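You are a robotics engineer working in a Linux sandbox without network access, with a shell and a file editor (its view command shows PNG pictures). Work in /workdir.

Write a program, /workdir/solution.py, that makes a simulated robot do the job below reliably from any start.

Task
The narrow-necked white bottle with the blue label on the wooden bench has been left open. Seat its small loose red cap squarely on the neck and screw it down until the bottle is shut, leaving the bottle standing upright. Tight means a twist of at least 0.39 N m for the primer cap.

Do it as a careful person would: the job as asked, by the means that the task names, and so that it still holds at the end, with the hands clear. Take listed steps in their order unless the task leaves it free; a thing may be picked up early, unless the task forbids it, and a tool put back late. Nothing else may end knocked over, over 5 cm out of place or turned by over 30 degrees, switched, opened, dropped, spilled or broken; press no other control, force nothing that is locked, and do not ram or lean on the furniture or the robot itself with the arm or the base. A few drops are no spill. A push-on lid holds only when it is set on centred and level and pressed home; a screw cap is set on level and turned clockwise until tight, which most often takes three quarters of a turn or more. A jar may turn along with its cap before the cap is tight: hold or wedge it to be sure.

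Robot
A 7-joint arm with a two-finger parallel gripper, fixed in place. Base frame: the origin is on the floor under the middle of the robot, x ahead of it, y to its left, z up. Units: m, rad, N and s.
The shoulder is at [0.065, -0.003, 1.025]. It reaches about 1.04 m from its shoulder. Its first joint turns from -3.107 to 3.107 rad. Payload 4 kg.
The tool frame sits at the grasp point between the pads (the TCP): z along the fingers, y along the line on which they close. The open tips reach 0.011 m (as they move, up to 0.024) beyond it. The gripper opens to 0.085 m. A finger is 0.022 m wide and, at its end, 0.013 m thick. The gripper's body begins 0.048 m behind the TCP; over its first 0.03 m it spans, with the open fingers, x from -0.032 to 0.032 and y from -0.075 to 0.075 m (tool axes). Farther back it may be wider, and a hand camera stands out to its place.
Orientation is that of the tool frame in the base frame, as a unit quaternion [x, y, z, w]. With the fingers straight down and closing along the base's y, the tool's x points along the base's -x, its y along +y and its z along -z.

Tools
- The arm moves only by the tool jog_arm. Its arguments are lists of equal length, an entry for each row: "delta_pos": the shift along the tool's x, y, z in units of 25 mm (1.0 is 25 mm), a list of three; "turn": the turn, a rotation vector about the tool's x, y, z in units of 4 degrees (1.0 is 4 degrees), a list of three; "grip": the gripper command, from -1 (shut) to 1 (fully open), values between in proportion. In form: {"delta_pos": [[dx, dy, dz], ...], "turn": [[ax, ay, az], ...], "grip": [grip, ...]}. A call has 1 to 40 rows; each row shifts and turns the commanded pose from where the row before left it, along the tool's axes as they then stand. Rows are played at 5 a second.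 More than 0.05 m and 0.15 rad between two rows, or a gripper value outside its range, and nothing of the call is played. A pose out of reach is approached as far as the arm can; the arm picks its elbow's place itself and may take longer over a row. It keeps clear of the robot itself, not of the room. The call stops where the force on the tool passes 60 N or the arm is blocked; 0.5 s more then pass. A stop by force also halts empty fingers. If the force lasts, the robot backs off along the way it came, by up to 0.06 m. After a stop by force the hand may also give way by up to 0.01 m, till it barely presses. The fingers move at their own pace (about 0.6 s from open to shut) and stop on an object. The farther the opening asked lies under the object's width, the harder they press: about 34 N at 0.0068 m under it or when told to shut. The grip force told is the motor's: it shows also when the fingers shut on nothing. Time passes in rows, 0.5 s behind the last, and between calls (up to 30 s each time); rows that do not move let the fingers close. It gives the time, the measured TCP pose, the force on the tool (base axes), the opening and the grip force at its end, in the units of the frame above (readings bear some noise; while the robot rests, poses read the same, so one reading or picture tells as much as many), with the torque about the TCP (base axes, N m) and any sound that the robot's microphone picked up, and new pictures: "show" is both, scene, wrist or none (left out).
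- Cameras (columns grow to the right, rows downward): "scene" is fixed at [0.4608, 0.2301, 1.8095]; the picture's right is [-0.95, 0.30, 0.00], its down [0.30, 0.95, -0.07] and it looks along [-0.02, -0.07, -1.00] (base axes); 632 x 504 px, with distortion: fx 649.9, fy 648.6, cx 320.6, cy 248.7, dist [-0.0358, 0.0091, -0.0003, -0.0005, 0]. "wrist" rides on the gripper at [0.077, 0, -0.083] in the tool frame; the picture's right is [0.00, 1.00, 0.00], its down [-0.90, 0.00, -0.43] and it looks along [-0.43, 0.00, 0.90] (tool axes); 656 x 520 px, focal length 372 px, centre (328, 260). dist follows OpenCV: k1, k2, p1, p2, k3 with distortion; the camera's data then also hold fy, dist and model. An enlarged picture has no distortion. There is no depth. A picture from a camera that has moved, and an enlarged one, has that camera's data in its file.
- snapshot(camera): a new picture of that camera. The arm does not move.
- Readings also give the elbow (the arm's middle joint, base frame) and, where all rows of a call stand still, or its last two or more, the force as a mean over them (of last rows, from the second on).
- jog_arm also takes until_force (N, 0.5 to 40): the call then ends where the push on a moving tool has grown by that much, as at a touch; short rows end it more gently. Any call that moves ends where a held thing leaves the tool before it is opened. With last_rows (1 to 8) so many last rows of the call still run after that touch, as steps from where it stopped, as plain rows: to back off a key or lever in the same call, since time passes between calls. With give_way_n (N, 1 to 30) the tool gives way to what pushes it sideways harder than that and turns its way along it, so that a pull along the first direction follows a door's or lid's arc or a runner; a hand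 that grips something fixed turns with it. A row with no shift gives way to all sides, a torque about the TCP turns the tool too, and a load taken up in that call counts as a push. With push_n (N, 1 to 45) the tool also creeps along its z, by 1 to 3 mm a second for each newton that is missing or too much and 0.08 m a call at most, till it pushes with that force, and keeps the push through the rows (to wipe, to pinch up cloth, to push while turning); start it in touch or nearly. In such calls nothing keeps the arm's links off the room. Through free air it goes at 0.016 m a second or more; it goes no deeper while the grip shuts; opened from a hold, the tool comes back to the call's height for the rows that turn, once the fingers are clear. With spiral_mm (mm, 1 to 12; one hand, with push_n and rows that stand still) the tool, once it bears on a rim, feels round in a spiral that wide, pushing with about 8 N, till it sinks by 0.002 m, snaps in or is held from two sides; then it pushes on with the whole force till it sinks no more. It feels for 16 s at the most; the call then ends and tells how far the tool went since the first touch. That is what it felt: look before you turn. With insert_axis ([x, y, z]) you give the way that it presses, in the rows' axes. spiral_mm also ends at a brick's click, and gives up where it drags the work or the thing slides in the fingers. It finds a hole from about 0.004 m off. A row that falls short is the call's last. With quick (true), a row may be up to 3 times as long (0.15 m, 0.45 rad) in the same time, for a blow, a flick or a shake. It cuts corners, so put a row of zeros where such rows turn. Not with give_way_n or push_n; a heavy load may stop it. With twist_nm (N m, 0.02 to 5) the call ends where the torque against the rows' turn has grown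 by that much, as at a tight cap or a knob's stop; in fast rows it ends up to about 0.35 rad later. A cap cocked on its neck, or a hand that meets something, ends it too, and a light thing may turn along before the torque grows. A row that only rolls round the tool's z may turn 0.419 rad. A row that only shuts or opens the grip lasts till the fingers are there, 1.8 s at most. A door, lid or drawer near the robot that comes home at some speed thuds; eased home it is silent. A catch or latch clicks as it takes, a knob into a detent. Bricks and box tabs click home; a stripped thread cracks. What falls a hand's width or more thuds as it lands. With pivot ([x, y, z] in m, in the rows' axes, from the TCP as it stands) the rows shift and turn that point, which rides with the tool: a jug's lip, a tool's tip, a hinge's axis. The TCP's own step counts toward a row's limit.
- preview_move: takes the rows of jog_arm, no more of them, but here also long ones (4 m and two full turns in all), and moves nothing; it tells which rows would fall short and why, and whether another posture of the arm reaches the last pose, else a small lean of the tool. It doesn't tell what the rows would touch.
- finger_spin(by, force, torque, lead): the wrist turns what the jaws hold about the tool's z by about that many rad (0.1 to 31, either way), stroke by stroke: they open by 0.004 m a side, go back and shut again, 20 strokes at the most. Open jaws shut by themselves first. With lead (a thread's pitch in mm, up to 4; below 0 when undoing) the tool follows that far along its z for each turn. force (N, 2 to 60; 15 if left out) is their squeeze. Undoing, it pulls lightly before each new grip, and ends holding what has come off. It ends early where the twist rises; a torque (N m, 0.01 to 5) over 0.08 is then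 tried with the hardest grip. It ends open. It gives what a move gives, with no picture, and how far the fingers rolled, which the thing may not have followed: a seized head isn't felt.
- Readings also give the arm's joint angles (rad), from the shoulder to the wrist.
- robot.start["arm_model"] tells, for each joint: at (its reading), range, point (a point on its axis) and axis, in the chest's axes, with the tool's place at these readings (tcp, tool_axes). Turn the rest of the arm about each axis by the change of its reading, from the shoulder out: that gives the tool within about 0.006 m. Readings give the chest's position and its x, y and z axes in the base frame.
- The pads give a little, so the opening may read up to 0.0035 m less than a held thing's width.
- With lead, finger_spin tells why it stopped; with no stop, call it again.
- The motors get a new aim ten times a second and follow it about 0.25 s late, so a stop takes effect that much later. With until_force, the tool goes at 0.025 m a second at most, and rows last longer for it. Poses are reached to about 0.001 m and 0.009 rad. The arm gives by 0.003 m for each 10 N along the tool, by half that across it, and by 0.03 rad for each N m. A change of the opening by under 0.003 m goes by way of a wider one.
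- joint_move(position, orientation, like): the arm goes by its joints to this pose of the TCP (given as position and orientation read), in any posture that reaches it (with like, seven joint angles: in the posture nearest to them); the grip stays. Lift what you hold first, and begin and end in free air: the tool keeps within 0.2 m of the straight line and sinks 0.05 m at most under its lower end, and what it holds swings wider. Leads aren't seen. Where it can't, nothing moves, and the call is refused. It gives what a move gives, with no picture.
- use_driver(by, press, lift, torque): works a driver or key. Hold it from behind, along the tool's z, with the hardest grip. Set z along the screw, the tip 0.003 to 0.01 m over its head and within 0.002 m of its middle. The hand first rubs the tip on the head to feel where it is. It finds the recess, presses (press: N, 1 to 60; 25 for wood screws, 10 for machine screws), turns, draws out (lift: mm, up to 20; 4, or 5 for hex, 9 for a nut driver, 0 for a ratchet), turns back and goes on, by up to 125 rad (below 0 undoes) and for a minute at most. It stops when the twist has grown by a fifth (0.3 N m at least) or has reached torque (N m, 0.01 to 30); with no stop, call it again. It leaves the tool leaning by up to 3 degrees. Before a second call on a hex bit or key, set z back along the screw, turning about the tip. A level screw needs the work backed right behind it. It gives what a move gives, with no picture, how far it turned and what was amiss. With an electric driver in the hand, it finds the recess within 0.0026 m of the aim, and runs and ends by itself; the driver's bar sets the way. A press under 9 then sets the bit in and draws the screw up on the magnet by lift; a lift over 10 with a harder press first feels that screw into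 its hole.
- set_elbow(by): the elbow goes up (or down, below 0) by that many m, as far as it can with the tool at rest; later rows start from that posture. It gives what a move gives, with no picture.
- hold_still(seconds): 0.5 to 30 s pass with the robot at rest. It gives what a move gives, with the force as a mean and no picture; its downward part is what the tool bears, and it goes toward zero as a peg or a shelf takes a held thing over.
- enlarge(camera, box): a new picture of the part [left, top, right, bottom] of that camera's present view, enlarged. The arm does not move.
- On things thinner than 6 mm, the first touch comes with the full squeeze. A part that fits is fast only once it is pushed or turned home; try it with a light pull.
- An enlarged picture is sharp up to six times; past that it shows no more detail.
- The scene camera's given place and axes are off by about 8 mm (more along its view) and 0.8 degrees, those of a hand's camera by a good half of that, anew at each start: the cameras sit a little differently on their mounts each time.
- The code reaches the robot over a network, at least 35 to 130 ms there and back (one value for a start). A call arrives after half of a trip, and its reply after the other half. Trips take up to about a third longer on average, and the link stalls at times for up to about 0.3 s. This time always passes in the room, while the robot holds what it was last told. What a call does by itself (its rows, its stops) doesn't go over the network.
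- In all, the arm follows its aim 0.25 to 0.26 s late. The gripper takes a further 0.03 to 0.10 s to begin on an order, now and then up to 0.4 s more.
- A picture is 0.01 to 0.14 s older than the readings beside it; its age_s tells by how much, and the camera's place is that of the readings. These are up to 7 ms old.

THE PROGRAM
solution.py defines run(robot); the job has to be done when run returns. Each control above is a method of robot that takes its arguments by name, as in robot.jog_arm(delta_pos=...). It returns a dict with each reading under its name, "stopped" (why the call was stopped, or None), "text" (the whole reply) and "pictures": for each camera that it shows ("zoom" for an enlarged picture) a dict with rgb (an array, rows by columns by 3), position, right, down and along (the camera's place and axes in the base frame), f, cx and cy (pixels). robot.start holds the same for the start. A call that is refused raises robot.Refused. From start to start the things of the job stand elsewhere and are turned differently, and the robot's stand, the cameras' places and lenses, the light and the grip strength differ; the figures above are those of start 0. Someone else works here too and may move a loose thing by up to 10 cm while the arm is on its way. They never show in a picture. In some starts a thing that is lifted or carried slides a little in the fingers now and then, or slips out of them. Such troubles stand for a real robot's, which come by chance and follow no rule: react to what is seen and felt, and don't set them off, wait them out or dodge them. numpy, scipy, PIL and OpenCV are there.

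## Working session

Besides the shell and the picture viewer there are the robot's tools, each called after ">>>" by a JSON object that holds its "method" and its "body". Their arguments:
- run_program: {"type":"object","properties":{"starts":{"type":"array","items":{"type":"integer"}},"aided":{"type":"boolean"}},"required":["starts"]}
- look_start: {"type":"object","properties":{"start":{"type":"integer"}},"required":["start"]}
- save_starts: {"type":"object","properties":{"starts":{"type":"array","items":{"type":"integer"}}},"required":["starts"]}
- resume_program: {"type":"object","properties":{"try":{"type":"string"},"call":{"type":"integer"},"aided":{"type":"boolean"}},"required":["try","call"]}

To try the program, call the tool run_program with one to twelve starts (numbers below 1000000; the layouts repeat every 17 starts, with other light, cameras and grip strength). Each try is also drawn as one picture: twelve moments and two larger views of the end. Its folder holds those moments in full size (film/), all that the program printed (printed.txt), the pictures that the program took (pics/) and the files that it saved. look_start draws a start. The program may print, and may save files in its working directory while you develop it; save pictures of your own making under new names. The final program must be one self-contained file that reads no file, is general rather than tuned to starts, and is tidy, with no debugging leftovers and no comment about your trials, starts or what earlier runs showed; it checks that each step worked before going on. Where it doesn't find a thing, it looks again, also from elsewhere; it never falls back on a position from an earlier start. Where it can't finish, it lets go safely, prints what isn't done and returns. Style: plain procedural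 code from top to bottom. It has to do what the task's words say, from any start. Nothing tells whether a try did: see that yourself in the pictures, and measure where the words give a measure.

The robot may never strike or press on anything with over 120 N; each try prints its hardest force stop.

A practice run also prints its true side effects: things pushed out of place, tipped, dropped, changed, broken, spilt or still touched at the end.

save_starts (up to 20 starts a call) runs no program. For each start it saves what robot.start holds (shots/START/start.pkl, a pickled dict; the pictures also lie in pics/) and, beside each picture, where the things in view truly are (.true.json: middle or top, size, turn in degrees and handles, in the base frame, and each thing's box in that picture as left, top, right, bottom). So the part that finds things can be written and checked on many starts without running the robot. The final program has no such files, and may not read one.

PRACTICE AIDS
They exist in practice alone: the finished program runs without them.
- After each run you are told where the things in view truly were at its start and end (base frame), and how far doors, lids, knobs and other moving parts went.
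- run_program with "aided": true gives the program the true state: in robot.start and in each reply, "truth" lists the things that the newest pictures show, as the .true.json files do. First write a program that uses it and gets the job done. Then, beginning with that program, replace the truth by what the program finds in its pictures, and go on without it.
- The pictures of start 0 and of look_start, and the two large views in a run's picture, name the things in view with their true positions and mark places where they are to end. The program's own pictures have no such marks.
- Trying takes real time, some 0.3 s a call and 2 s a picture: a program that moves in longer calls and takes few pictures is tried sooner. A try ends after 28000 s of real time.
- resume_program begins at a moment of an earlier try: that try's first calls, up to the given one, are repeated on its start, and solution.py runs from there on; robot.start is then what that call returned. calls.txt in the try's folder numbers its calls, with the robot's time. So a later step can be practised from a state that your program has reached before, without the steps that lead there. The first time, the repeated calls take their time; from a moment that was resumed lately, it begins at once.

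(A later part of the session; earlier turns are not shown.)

```bash
cd /workdir && cut -c1-215 runs/010_start4/printed.txt | head -135
```

```text
start  TRUE [('bottle', [0.513, 0.176, 0.934], -101.0, 0), ('cap', [0.622, 0.17, 0.858], -45.0, 0)]
1 find_bottle>search_mouth>snapshot snapshot TRUE [('bottle', [0.513, 0.176, 0.934], -101.0, 0), ('cap', [0.622, 0.17, 0.858], -45.0, 0)]
2 calibrate>travel>move  t=2.5 p=[0.5071, 0.1788, 1.1162] yaw=0.9 lean=[-0.2  0.1] F=[0.44, 0.37, -0.28] T=[-0.01, -0.01, -0.01] w=0.0853 g=0.0 j7=2.395
3 see_mouth>see_mouth>close_up enlarge TRUE [('bottle', [0.513, 0.176, 0.934], -101.0, 0), ('cap', [0.622, 0.17, 0.858], -45.0, 0)]
DEV mouth [0.5095 0.1801 1.018 ]
DEV mount 1 [72] [0.512  0.1801 1.0126] misfit 0.042 radii [11.97]
4 calibrate>travel>move  t=4.9 p=[0.5135, 0.1798, 1.0655] yaw=-21.6 lean=[ -5.1 -13.3] F=[-0.01, 0.18, -0.05] T=[-0.01, -0.01, -0.04] w=0.0853 g=0.0 j7=1.979
5 see_mouth>see_mouth>close_up enlarge TRUE [('bottle', [0.513, 0.176, 0.934], -101.0, 0), ('cap', [0.622, 0.17, 0.858], -45.0, 0)]
DEV mouth [0.5136 0.1796 1.0126]
DEV mount 2 [72, 72] [0.5124 0.176  1.015 ] misfit 0.041 radii [11.77 11.77]
6 travel>rise>move  t=6.0 p=[0.5131, 0.1807, 1.0743] yaw=-21.6 lean=[ -5.1 -13.2] F=[-0.3, -0.6, 0.0] T=[0.03, -0.02, 0.01] w=0.0853 g=0.0 j7=1.986
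7 calibrate>travel>move  t=9.1 p=[0.5191, 0.1311, 1.0757] yaw=-83.7 lean=[0. 0.] F=[0.15, 0.14, 0.35] T=[0.0, -0.01, -0.01] w=0.0853 g=0.0 j7=1.152
8 see_mouth>see_mouth>close_up enlarge TRUE [('bottle', [0.513, 0.176, 0.934], -101.0, 0), ('cap', [0.622, 0.17, 0.858], -45.0, 0)]
DEV mouth [0.5142 0.1771 1.015 ]
DEV mount 3 [72, 72, 72] [0.5139 0.1756 1.0173] misfit 0.046 radii [11.78 11.8  11.81]
9 calibrate>travel>move  t=13.0 p=[0.5136, 0.1759, 1.066] yaw=-155.9 lean=[-17.8  -8.2] F=[-0.15, 0.02, -0.08] T=[0.0, -0.01, -0.01] w=0.0853 g=0.1 j7=-0.077
10 see_mouth>see_mouth>close_up enlarge TRUE [('bottle', [0.513, 0.176, 0.934], -101.0, 0), ('cap', [0.622, 0.17, 0.858], -45.0, 0)]
DEV mouth [0.5141 0.1748 1.0173]
DEV mount 4 [72, 72, 72, 68] [0.5138 0.1751 1.0177] misfit 0.049 radii [11.67 11.67 11.7  11.67]
11 travel>rise>move  t=14.4 p=[0.5142, 0.1771, 1.0884] yaw=-155.9 lean=[-17.8  -8.2] F=[0.6, 1.0, 0.1] T=[-0.01, 0.03, -0.03] w=0.0853 g=0.0 j7=-0.009
12 calibrate>travel>move  t=17.4 p=[0.4872, 0.1635, 1.0869] yaw=156.6 lean=[ -5.8 -13. ] F=[-0.07, 0.06, 0.26] T=[0.01, 0.02, -0.03] w=0.0853 g=0.0 j7=-0.852
13 see_mouth>see_mouth>close_up enlarge TRUE [('bottle', [0.513, 0.176, 0.934], -101.0, 0), ('cap', [0.622, 0.17, 0.858], -45.0, 0)]
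DEV mouth [0.5137 0.1752 1.0177]
DEV mount 5 [72, 72, 72, 68, 71] [0.5139 0.1751 1.0177] misfit 0.059 radii [11.68 11.68 11.71 11.68 11.68]
14 calibrate>travel>move  t=20.4 p=[0.5141, 0.1748, 1.0633] yaw=114.1 lean=[ 0.1 -0.1] F=[0.11, 0.14, -0.19] T=[-0.03, 0.0, 0.0] w=0.0853 g=0.0 j7=-1.459
15 see_mouth>see_mouth>close_up enlarge TRUE [('bottle', [0.513, 0.176, 0.934], -101.0, 0), ('cap', [0.622, 0.17, 0.858], -45.0, 0)]
DEV mouth [0.5137 0.1754 1.0177]
DEV mount 6 [72, 72, 72, 68, 71, 72] [0.5137 0.1751 1.0172] misfit 0.091 radii [11.66 11.65 11.69 11.65 11.67 11.65]
DEV calibrated True [0.5137 0.1751 1.0172] [-4.2  3.7  1.7] [-0.1   0.24 -0.1 ]
16 travel>rise>move  t=21.7 p=[0.5134, 0.1751, 1.0873] yaw=114.1 lean=[ 0.1 -0.1] F=[0.1, 0.4, -0.9] T=[0.0, 0.03, -0.01] w=0.0853 g=0.1 j7=-1.463
17 look_from>travel>move  t=27.6 p=[0.5131, 0.1737, 1.229] yaw=-54.1 lean=[0.6 0.1] F=[-0.2, 0.0, -1.3] T=[0.04, 0.02, -0.04] w=0.0853 g=0.1 j7=1.841
    !! out of reach, approached as far as the arm can: row 25 (row 25: joint 6 at its end (1 is at the shoulder); short by 0.006 m and 0.14 rad) STOPPED= None
18 find_cap>look_from>snapshot snapshot TRUE [('bottle', [0.513, 0.176, 0.934], -101.0, 0), ('cap', [0.622, 0.17, 0.858], -45.0, 0)]
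19 cap_in_view>see_loose_cap>close_up enlarge TRUE [('bottle', [0.513, 0.176, 0.934], -101.0, 0), ('cap', [0.622, 0.17, 0.858], -45.0, 0)]
DEV loose cap [0.6219 0.1699 0.8572] [0. 0. 1.] 0.12
20 pick_cap>travel>move  t=33.8 p=[0.6221, 0.1701, 1.0987] yaw=133.2 lean=[-0.4  0.3] F=[-0.06, -0.06, 0.19] T=[-0.02, -0.02, -0.05] w=0.0853 g=0.1 j7=-0.958
21 put_cap_on>pick_cap>snapshot snapshot TRUE [('bottle', [0.513, 0.176, 0.934], -101.0, 0), ('cap', [0.622, 0.17, 0.858], -45.0, 0)]
22 cap_in_view>see_loose_cap>close_up enlarge TRUE [('bottle', [0.513, 0.176, 0.934], -101.0, 0), ('cap', [0.622, 0.17, 0.858], -45.0, 0)]
DEV loose cap [0.6232 0.1691 0.8572] [0. 0. 1.] 0.11
23 put_cap_on>pick_cap>move {'until_force': 4} t=43.5 p=[0.6241, 0.1698, 0.9079] yaw=133.2 lean=[0.3 0. ] F=[-0.2, 0.06, -0.34] T=[0.03, 0.02, -0.01] w=0.0554 g=0.0 j7=-0.845
24 pick_cap>see_loose_cap>close_up enlarge TRUE [('bottle', [0.513, 0.176, 0.934], -101.0, 0), ('cap', [0.622, 0.17, 0.858], -45.0, 0)]
DEV loose cap [0.6224 0.1698 0.8572] [0. 0. 1.] 0.12
25 pick_cap>grip_cap>move {'until_force': 5} t=46.5 p=[0.6219, 0.1696, 0.8712] yaw=133.2 lean=[-0.2 -0.3] F=[0.32, 0.04, -0.14] T=[-0.03, 0.01, -0.01] w=0.0554 g=0.1 j7=-0.833
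26 grip_cap>settle>move  t=47.8 p=[0.622, 0.1693, 0.8739] yaw=133.2 lean=[0.3 0. ] F=[-0.06, -0.22, 0.0] T=[-0.02, 0.0, 0.0] w=0.0554 g=0.1 j7=-0.829
27 grip_cap>settle>move  t=49.0 p=[0.6226, 0.1696, 0.8749] yaw=133.2 lean=[0.3 0. ] F=[-0.04, -0.3, -0.07] T=[-0.03, -0.01, -0.04] w=0.0554 g=0.1 j7=-0.831
28 pick_cap>grip_cap>set_opening  t=50.3 p=[0.6223, 0.1697, 0.8748] yaw=133.2 lean=[0.3 0. ] F=[-0.19, 0.04, 0.17] T=[0.05, -0.01, 0.0] w=0.0308 g=33.9 j7=-0.831
29 travel>rise>move  t=52.1 p=[0.6206, 0.1698, 1.0883] yaw=133.2 lean=[-0.1  0.2] F=[1.2, 0.8, -1.1] T=[-0.04, 0.03, 0.01] w=0.0308 g=33.9 j7=-0.939
30 seat_cap>travel>move  t=54.1 p=[0.5035, 0.1882, 1.087] yaw=137.2 lean=[0.  0.1] F=[-0.15, -0.02, -0.1] T=[0.0, -0.02, 0.02] w=0.0308 g=34.2 j7=-0.946
31 see_mouth>see_mouth>close_up enlarge TRUE [('bottle', [0.513, 0.176, 0.934], -101.0, 0), ('cap', [0.504, 0.188, 1.071], -41.0, 0)]
DEV mouth [0.5136 0.1755 1.0172]
32 seat_cap>see_held_cap>close_up enlarge TRUE [('bottle', [0.513, 0.176, 0.934], -101.0, 0), ('cap', [0.504, 0.188, 1.071], -41.0, 0)]
DEV held [ 3.98  0.14 10.89] 17.1 [0.5063 0.1854 1.0761] [-0.67, -0.61, -0.77, -0.77, -0.55, -0.02, 0.94, 0.56, 0.16, 0.02, 0.07, 0.36, 0.73, 0.43, -0.18, -0.55, -0.74, -0.75, -0.55, 0.17, 0.18, 0.4, 0.55, 0.25, -0.
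33 seat_cap>lower_onto_neck>move  t=56.2 p=[0.5068, 0.1795, 1.0424] yaw=137.7 lean=[0.1 0.1] F=[-1.14, 0.11, 5.33] T=[-0.09, 0.02, -0.01] w=0.0308 g=33.5 j7=-0.906
34 lower_onto_neck>settle>move  t=57.4 p=[0.5094, 0.1797, 1.0427] yaw=137.7 lean=[-0.1 -0.2] F=[-1.93, -0.11, 11.0] T=[-0.14, 0.07, 0.01] w=0.0308 g=33.7 j7=-0.906
35 lower_onto_neck>settle>move  t=58.6 p=[0.5093, 0.18, 1.0425] yaw=137.7 lean=[ 0.1 -0.3] F=[-2.59, -0.5, 17.96] T=[-0.28, 0.05, -0.02] w=0.0308 g=33.7 j7=-0.909
36 lower_onto_neck>settle>move  t=59.8 p=[0.5089, 0.1802, 1.0422] yaw=137.5 lean=[0.5 0. ] F=[-3.04, -0.8, 22.22] T=[-0.35, 0.07, -0.04] w=0.0308 g=33.6 j7=-0.909
37 lower_onto_neck>settle>move  t=61.0 p=[0.5101, 0.1808, 1.0411] yaw=137.5 lean=[0.4 0.3] F=[-3.33, -0.23, 27.48] T=[-0.19, -0.02, -0.04] w=0.0308 g=33.7 j7=-0.904
38 lower_onto_neck>settle>move  t=62.2 p=[0.5099, 0.1802, 1.0404] yaw=137.7 lean=[0.1 0.3] F=[-3.31, 1.29, 29.35] T=[-0.15, -0.11, -0.01] w=0.0308 g=33.8 j7=-0.902
39 lower_onto_neck>settle>move  t=63.4 p=[0.5088, 0.1805, 1.0395] yaw=137.7 lean=[0.2 0.3] F=[-2.91, 1.82, 30.04] T=[-0.15, -0.05, -0.01] w=0.0308 g=34.2 j7=-0.902
DEV lowered -3.8 [-2.91  1.82 30.04]
40 seat_cap>lower_onto_neck>mean_torque {'seconds': 0.5} t=64.5 p=[0.5088, 0.1805, 1.0395] yaw=137.7 lean=[0.2 0.3] F=[-2.96, 1.97, 30.24] T=[-0.13, -0.08, 0.03] w=0.0308 g=33.7 j7=-0.902
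41 seat_cap>lower_onto_neck>mean_torque {'seconds': 0.5} t=65.6 p=[0.5088, 0.1804, 1.0394] yaw=137.7 lean=[0.2 0.3] F=[-3.13, 1.89, 30.57] T=[-0.16, -0.09, 0.02] w=0.0308 g=34.4 j7=-0.902
42 seat_cap>lower_onto_neck>mean_torque {'seconds': 0.5} t=66.7 p=[0.5088, 0.1804, 1.0394] yaw=137.7 lean=[0.2 0.3] F=[-3.26, 1.78, 30.48] T=[-0.18, -0.1, 0.0] w=0.0308 g=34.1 j7=-0.902
43 seat_cap>lower_onto_neck>mean_torque {'seconds': 0.5} t=67.8 p=[0.5088, 0.1804, 1.0394] yaw=137.7 lean=[0.2 0.3] F=[-2.94, 1.95, 30.37] T=[-0.15, -0.06, -0.03] w=0.0308 g=33.7 j7=-0.902
44 seat_cap>lower_onto_neck>move  t=69.2 p=[0.5089, 0.1803, 1.0391] yaw=137.4 lean=[ 0.1 -0.1] F=[-2.38, 3.18, 31.21] T=[-0.06, -0.15, 0.05] w=0.0308 g=33.8 j7=-0.911
45 seat_cap>lower_onto_neck>mean_torque {'seconds': 0.5} t=70.3 p=[0.5089, 0.1803, 1.0391] yaw=137.4 lean=[ 0.1 -0.1] F=[-2.2, 3.29, 30.95] T=[0.0, -0.18, 0.0] w=0.0308 g=34.0 j7=-0.911
46 seat_cap>lower_onto_neck>mean_torque {'seconds': 0.5} t=71.4 p=[0.5089, 0.1803, 1.039] yaw=137.4 lean=[ 0.1 -0.1] F=[-2.29, 3.23, 30.84] T=[-0.04, -0.2, 0.02] w=0.0308 g=34.1 j7=-0.911
47 seat_cap>lower_onto_neck>mean_torque {'seconds': 0.5} t=72.5 p=[0.5089, 0.1803, 1.039] yaw=137.4 lean=[ 0.1 -0.1] F=[-2.51, 2.93, 30.84] T=[-0.02, -0.22, -0.02] w=0.0308 g=33.9 j7=-0.911
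48 seat_cap>lower_onto_neck>mean_torque {'seconds': 0.5} t=73.6 p=[0.5089, 0.1803, 1.039] yaw=137.4 lean=[ 0.1 -0.1] F=[-2.26, 3.0, 31.17] T=[-0.05, -0.21, 0.01] w=0.0308 g=34.0 j7=-0.911
49 lower_onto_neck>settle>move  t=74.8 p=[0.5083, 0.1798, 1.0391] yaw=137.5 lean=[ 0.2 -0.1] F=[-1.71, 3.27, 30.79] T=[0.01, -0.24, 0.0] w=0.0308 g=33.7 j7=-0.909
50 lower_onto_neck>settle>move  t=76.0 p=[0.5081, 0.1797, 1.039] yaw=137.7 lean=[0. 0.] F=[-1.18, 3.73, 31.42] T=[0.01, -0.24, 0.07] w=0.0308 g=34.4 j7=-0.902
51 lower_onto_neck>settle>move  t=77.2 p=[0.5081, 0.1793, 1.0389] yaw=137.5 lean=[-0.1  0.1] F=[-1.2, 4.22, 31.46] T=[0.01, -0.28, 0.0] w=0.0308 g=33.8 j7=-0.902
52 lower_onto_neck>settle>move  t=78.4 p=[0.5084, 0.1795, 1.0388] yaw=137.5 lean=[-0.1  0.1] F=[-1.9, 3.42, 31.31] T=[-0.01, -0.22, 0.06] w=0.0308 g=34.1 j7=-0.904
DEV lowered -3.1 [-1.9   3.42 31.31]
53 seat_cap>lower_onto_neck>mean_torque {'seconds': 0.5} t=79.5 p=[0.5084, 0.1795, 1.0388] yaw=137.5 lean=[-0.2  0.1] F=[-1.75, 3.36, 31.4] T=[-0.03, -0.23, 0.01] w=0.0308 g=34.1 j7=-0.904
54 seat_cap>lower_onto_neck>mean_torque {'seconds': 0.5} t=80.6 p=[0.5084, 0.1795, 1.0388] yaw=137.5 lean=[-0.2  0.1] F=[-1.51, 3.54, 31.44] T=[-0.02, -0.25, 0.04] w=0.0308 g=33.6 j7=-0.904
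55 seat_cap>lower_onto_neck>mean_torque {'seconds': 0.5} t=81.7 p=[0.5084, 0.1795, 1.0387] yaw=137.5 lean=[-0.2  0.1] F=[-1.76, 3.63, 31.1] T=[-0.03, -0.24, 0.04] w=0.0308 g=33.8 j7=-0.904
56 seat_cap>lower_onto_neck>mean_torque {'seconds': 0.5} t=82.8 p=[0.5084, 0.1795, 1.0387] yaw=137.5 lean=[-0.2  0.1] F=[-1.55, 3.21, 31.43] T=[-0.04, -0.25, 0.0] w=0.0308 g=33.7 j7=-0.904
57 seat_cap>lower_onto_neck>move  t=84.2 p=[0.5091, 0.1785, 1.0387] yaw=137.5 lean=[-0.2  0.1] F=[-1.8, 3.27, 31.56] T=[0.0, -0.2, 0.0] w=0.0308 g=34.0 j7=-0.902
58 seat_cap>lower_onto_neck>mean_torque {'seconds': 0.5} t=85.3 p=[0.509, 0.1785, 1.0385] yaw=137.5 lean=[-0.2  0.1] F=[-1.44, 3.51, 31.18] T=[-0.03, -0.23, -0.03] w=0.0308 g=33.9 j7=-0.902
59 seat_cap>lower_onto_neck>mean_torque {'seconds': 0.5} t=86.4 p=[0.509, 0.1785, 1.0384] yaw=137.5 lean=[-0.2  0.1] F=[-1.81, 3.13, 31.18] T=[-0.03, -0.19, 0.0] w=0.0308 g=33.9 j7=-0.902
60 seat_cap>lower_onto_neck>mean_torque {'seconds': 0.5} t=87.5 p=[0.509, 0.1785, 1.0384] yaw=137.5 lean=[-0.3 -0. ] F=[-1.46, 2.81, 30.67] T=[-0.05, -0.25, 0.08] w=0.0308 g=33.8 j7=-0.902
61 seat_cap>lower_onto_neck>mean_torque {'seconds': 0.5} t=88.6 p=[0.509, 0.1785, 1.0383] yaw=137.5 lean=[-0.3 -0. ] F=[-1.74, 3.14, 31.03] T=[-0.09, -0.24, 0.0] w=0.0308 g=33.7 j7=-0.902
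62 lower_onto_neck>settle>move  t=89.8 p=[0.5079, 0.1798, 1.0379] yaw=137.7 lean=[ 0.4 -0.3] F=[-2.24, 2.67, 29.54] T=[-0.15, -0.21, -0.03] w=0.0308 g=34.0 j7=-0.909
63 lower_onto_neck>settle>move  t=91.0 p=[0.5089, 0.1798, 1.038] yaw=137.5 lean=[-0.4  0. ] F=[-2.67, 2.6, 29.07] T=[-0.1, -0.18, -0.02] w=0.0308 g=34.1 j7=-0.906
DEV lowered -2.3 [-2.67  2.6  29.07]
64 seat_cap>lower_onto_neck>mean_torque {'seconds': 0.5} t=92.1 p=[0.5089, 0.1798, 1.038] yaw=137.5 lean=[-0.4  0. ] F=[-2.44, 2.84, 28.9] T=[-0.07, -0.17, 0.06] w=0.0308 g=34.0 j7=-0.906
65 seat_cap>lower_onto_neck>mean_torque {'seconds': 0.5} t=93.2 p=[0.5089, 0.1799, 1.038] yaw=137.5 lean=[-0.5 -0. ] F=[-2.91, 2.78, 28.82] T=[-0.09, -0.17, 0.04] w=0.0308 g=33.9 j7=-0.906
66 seat_cap>lower_onto_neck>mean_torque {'seconds': 0.5} t=94.2 p=[0.5089, 0.1799, 1.038] yaw=137.5 lean=[-0.5 -0. ] F=[-2.5, 2.61, 28.92] T=[-0.08, -0.15, 0.02] w=0.0308 g=34.3 j7=-0.906
67 seat_cap>lower_onto_neck>mean_torque {'seconds': 0.5} t=95.3 p=[0.5089, 0.1799, 1.038] yaw=137.5 lean=[-0.5 -0. ] F=[-2.49, 2.59, 28.93] T=[-0.09, -0.12, 0.01] w=0.0308 g=33.7 j7=-0.906
68 seat_cap>lower_onto_neck>move  t=96.7 p=[0.5093, 0.1795, 1.0382] yaw=137.3 lean=[0.2 0.2] F=[-2.83, 1.88, 28.95] T=[-0.15, -0.12, -0.04] w=0.0308 g=33.9 j7=-0.908
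69 seat_cap>lower_onto_neck>mean_torque {'seconds': 0.5} t=97.8 p=[0.5092, 0.1794, 1.0382] yaw=137.3 lean=[0.2 0.2] F=[-3.08, 2.01, 28.7] T=[-0.15, -0.13, 0.01] w=0.0308 g=33.9 j7=-0.908
70 seat_cap>lower_onto_neck>mean_torque {'seconds': 0.5} t=98.9 p=[0.5092, 0.1794, 1.0382] yaw=137.3 lean=[0.2 0.2] F=[-3.2, 1.79, 28.69] T=[-0.14, -0.13, 0.04] w=0.0308 g=34.1 j7=-0.908
71 seat_cap>lower_onto_neck>mean_torque {'seconds': 0.5} t=100.0 p=[0.5092, 0.1794, 1.0381] yaw=137.3 lean=[0.2 0.2] F=[-2.87, 2.34, 28.66] T=[-0.11, -0.12, 0.01] w=0.0308 g=33.9 j7=-0.908
72 seat_cap>lower_onto_neck>mean_torque {'seconds': 0.5} t=101.1 p=[0.5092, 0.1794, 1.0381] yaw=137.3 lean=[0.2 0.2] F=[-2.94, 1.69, 28.28] T=[-0.1, -0.11, 0.0] w=0.0308 g=33.5 j7=-0.908
73 lower_onto_neck>settle>move  t=102.3 p=[0.5088, 0.18, 1.038] yaw=137.5 lean=[-0.2  0.1] F=[-3.17, 1.72, 26.99] T=[-0.14, -0.12, 0.02] w=0.0308 g=33.2 j7=-0.904
74 lower_onto_neck>settle>move  t=103.5 p=[0.5102, 0.1799, 1.0379] yaw=137.5 lean=[-0.2 -0.2] F=[-3.21, 0.91, 27.17] T=[-0.19, -0.1, 0.0] w=0.0308 g=33.9 j7=-0.904
75 lower_onto_neck>settle>move  t=104.7 p=[0.5089, 0.1801, 1.0378] yaw=137.7 lean=[-0.  -0.1] F=[-3.1, 1.24, 25.5] T=[-0.13, -0.1, 0.01] w=0.0308 g=33.6 j7=-0.904
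76 lower_onto_neck>settle>move  t=105.9 p=[0.509, 0.1805, 1.0378] yaw=137.5 lean=[-0.1 -0.1] F=[-2.7, 0.62, 24.33] T=[-0.14, -0.08, -0.03] w=0.0308 g=33.8 j7=-0.908
77 lower_onto_neck>settle>move  t=107.1 p=[0.5092, 0.1803, 1.0378] yaw=137.7 lean=[ 0.2 -0.2] F=[-2.88, 0.09, 22.3] T=[-0.21, -0.04, -0.05] w=0.0308 g=34.0 j7=-0.908
78 lower_onto_neck>settle>move  t=108.3 p=[0.5098, 0.1807, 1.038] yaw=137.2 lean=[-0.2  0.1] F=[-2.85, -0.24, 20.97] T=[-0.19, -0.03, -0.05] w=0.0308 g=34.1 j7=-0.911
DEV lowered -2.3 [-2.85 -0.24 20.97]
79 seat_cap>lower_onto_neck>mean_torque {'seconds': 0.5} t=109.4 p=[0.5098, 0.1807, 1.038] yaw=137.2 lean=[-0.2  0.1] F=[-2.97, -0.09, 21.33] T=[-0.2, -0.06, -0.03] w=0.0308 g=33.9 j7=-0.911
80 seat_cap>lower_onto_neck>mean_torque {'seconds': 0.5} t=110.5 p=[0.5099, 0.1808, 1.038] yaw=137.2 lean=[-0.2  0.1] F=[-3.02, -0.01, 21.24] T=[-0.15, 0.0, -0.02] w=0.0308 g=34.2 j7=-0.911
81 seat_cap>lower_onto_neck>mean_torque {'seconds': 0.5} t=111.6 p=[0.5098, 0.1808, 1.038] yaw=137.2 lean=[-0.2  0.1] F=[-3.25, -0.03, 21.17] T=[-0.17, -0.04, -0.02] w=0.0308 g=33.6 j7=-0.911
82 seat_cap>lower_onto_neck>mean_torque {'seconds': 0.5} t=112.7 p=[0.5098, 0.1808, 1.038] yaw=137.2 lean=[-0.2  0.1] F=[-3.02, -0.18, 21.32] T=[-0.18, -0.02, -0.02] w=0.0308 g=33.4 j7=-0.911
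83 seat_cap>lower_onto_neck>move  t=114.1 p=[0.5095, 0.1808, 1.0379] yaw=137.7 lean=[0.  0.1] F=[-3.16, -0.42, 20.64] T=[-0.2, 0.01, -0.02] w=0.0308 g=33.3 j7=-0.906
84 seat_cap>lower_onto_neck>mean_torque {'seconds': 0.5} t=115.2 p=[0.5095, 0.1808, 1.0379] yaw=137.7 lean=[0.  0.1] F=[-3.35, -0.21, 20.45] T=[-0.19, -0.01, -0.03] w=0.0308 g=33.4 j7=-0.906
85 seat_cap>lower_onto_neck>mean_torque {'seconds': 0.5} t=116.3 p=[0.5095, 0.1808, 1.0379] yaw=137.7 lean=[0.  0.1] F=[-2.88, -0.1, 20.75] T=[-0.17, -0.04, -0.02] w=0.0308 g=34.2 j7=-0.906
86 seat_cap>lower_onto_neck>mean_torque {'seconds': 0.5} t=117.4 p=[0.5095, 0.1808, 1.0379] yaw=137.7 lean=[0.  0.1] F=[-3.01, -0.49, 20.79] T=[-0.21, -0.02, -0.02] w=0.0308 g=33.4 j7=-0.906
87 seat_cap>lower_onto_neck>mean_torque {'seconds': 0.5} t=118.5 p=[0.5095, 0.1808, 1.0379] yaw=137.7 lean=[0.  0.1] F=[-2.93, -0.11, 20.75] T=[-0.19, -0.03, 0.0] w=0.0308 g=33.9 j7=-0.906
88 lower_onto_neck>settle>move  t=119.7 p=[0.51, 0.181, 1.038] yaw=137.7 lean=[-0.1  0. ] F=[-2.84, -0.4, 17.87] T=[-0.16, -0.02, -0.05] w=0.0308 g=34.5 j7=-0.906
89 lower_onto_neck>settle>move  t=120.9 p=[0.5092, 0.181, 1.0379] yaw=137.7 lean=[-0.1  0. ] F=[-2.66, -0.19, 17.9] T=[-0.18, -0.04, -0.04] w=0.0308 g=33.5 j7=-0.906
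90 lower_onto_neck>settle>move  t=122.1 p=[0.5096, 0.1812, 1.0379] yaw=137.2 lean=[0. 0.] F=[-2.44, -0.42, 16.16] T=[-0.15, -0.03, -0.02] w=0.0308 g=33.8 j7=-0.915
DEV lowered -2.2 [-2.44 -0.42 16.16]
91 seat_cap>lower_onto_neck>mean_torque {'seconds': 0.5} t=123.2 p=[0.5096, 0.1812, 1.0379] yaw=137.2 lean=[0. 0.] F=[-2.52, -0.37, 16.08] T=[-0.1, -0.02, -0.05] w=0.0308 g=34.0 j7=-0.915
92 seat_cap>lower_onto_neck>mean_torque {'seconds': 0.5} t=124.3 p=[0.5096, 0.1812, 1.0379] yaw=137.2 lean=[0. 0.] F=[-2.51, -0.25, 16.18] T=[-0.17, -0.02, 0.0] w=0.0308 g=33.8 j7=-0.915
93 seat_cap>lower_onto_neck>mean_torque {'seconds': 0.5} t=125.4 p=[0.5096, 0.1812, 1.0379] yaw=137.2 lean=[0. 0.] F=[-2.25, -0.11, 15.88] T=[-0.16, -0.01, -0.02] w=0.0308 g=33.5 j7=-0.915
94 seat_cap>lower_onto_neck>mean_torque {'seconds': 0.5} t=126.5 p=[0.5096, 0.1812, 1.0379] yaw=137.2 lean=[0. 0.] F=[-2.26, -0.25, 15.92] T=[-0.16, -0.01, -0.02] w=0.0308 g=34.1 j7=-0.915
95 seat_cap>lower_onto_neck>move  t=128.0 p=[0.51, 0.1813, 1.0379] yaw=137.7 lean=[ 0.1 -0. ] F=[-1.79, -0.06, 14.45] T=[-0.13, 0.0, -0.01] w=0.0308 g=33.1 j7=-0.908
96 seat_cap>lower_onto_neck>mean_torque {'seconds': 0.5} t=129.0 p=[0.51, 0.1813, 1.0379] yaw=137.7 lean=[ 0.1 -0. ] F=[-2.09, -0.55, 14.43] T=[-0.09, -0.02, -0.02] w=0.0308 g=33.9 j7=-0.908
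97 seat_cap>lower_onto_neck>mean_torque {'seconds': 0.5} t=130.1 p=[0.51, 0.1813, 1.0379] yaw=137.7 lean=[ 0.1 -0. ] F=[-2.45, -0.36, 14.58] T=[-0.14, -0.02, -0.01] w=0.0308 g=33.5 j7=-0.908
98 seat_cap>lower_onto_neck>mean_torque {'seconds': 0.5} t=131.2 p=[0.51, 0.1814, 1.0379] yaw=137.7 lean=[ 0.1 -0. ] F=[-2.24, -0.55, 14.17] T=[-0.13, -0.03, -0.01] w=0.0308 g=33.3 j7=-0.908
99 seat_cap>lower_onto_neck>mean_torque {'seconds': 0.5} t=132.3 p=[0.51, 0.1814, 1.0379] yaw=137.7 lean=[ 0.1 -0. ] F=[-2.49, -0.13, 14.35] T=[-0.11, -0.02, -0.03] w=0.0308 g=34.0 j7=-0.908
100 travel>rise>move  t=133.3 p=[0.5088, 0.1798, 1.0777] yaw=137.7 lean=[-0.4 -0.2] F=[-0.2, 0.0, 0.1] T=[-0.01, 0.01, 0.01] w=0.0308 g=33.7 j7=-0.92
101 seat_cap>travel>move  t=134.7 p=[0.499, 0.1903, 1.088] yaw=137.1 lean=[0. 0.] F=[-0.28, 0.09, 0.1] T=[0.05, -0.02, 0.0] w=0.0308 g=34.1 j7=-0.963
102 see_mouth>see_mouth>close_up enlarge TRUE [('bottle', [0.517, 0.174, 0.934], -101.0, 0), ('cap', [0.499, 0.19, 1.073], -42.0, 17)]
DEV mouth [0.5169 0.1734 1.0172]
103 seat_cap>see_held_cap>close_up enlarge TRUE [('bottle', [0.517, 0.174, 0.934], -101.0, 0), ('cap', [0.499, 0.19, 1.073], -42.0, 17)]
DEV held [ 1.74 -0.   14.2 ] 21.4 [0.5003 0.1891 1.0738] [-0.68, 0.6, 0.48, 0.35, 0.33, 0.37, 0.22, 0.02, -0.05, -0.05, -0.04, 0.11, 0.29, -0.21, -0.52, -0.6, -0.49, -0.21, 0.21, 0.05, 0.01, 0.12, 0.44, 0.32, 0.18, 
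104 seat_cap>lower_onto_neck>move  t=136.8 p=[0.5135, 0.176, 1.0438] yaw=136.7 lean=[0. 0.] F=[0.55, 0.19, -0.51] T=[-0.03, 0.01, 0.02] w=0.0308 g=34.0 j7=-0.916
105 lower_onto_neck>settle>move  t=138.0 p=[0.5146, 0.1767, 1.0421] yaw=136.7 lean=[0. 0.] F=[-0.09, -0.01, 0.08] T=[-0.03, 0.0, -0.01] w=0.0308 g=33.9 j7=-0.916
106 lower_onto_neck>settle>move  t=139.2 p=[0.5127, 0.1774, 1.0416] yaw=137.2 lean=[0. 0.] F=[-0.1, -0.24, -0.09] T=[0.0, 0.01, 0.02] w=0.0308 g=33.9 j7=-0.913
107 lower_onto_neck>settle>move  t=140.4 p=[0.5143, 0.1767, 1.0422] yaw=137.2 lean=[0. 0.] F=[-0.04, 0.39, 0.14] T=[0.0, -0.06, -0.02] w=0.0308 g=34.0 j7=-0.909
108 lower_onto_neck>settle>move  t=141.6 p=[0.5144, 0.1759, 1.0425] yaw=136.7 lean=[0. 0.] F=[0.04, 0.2, 0.07] T=[-0.02, 0.02, -0.01] w=0.0308 g=34.2 j7=-0.915
```

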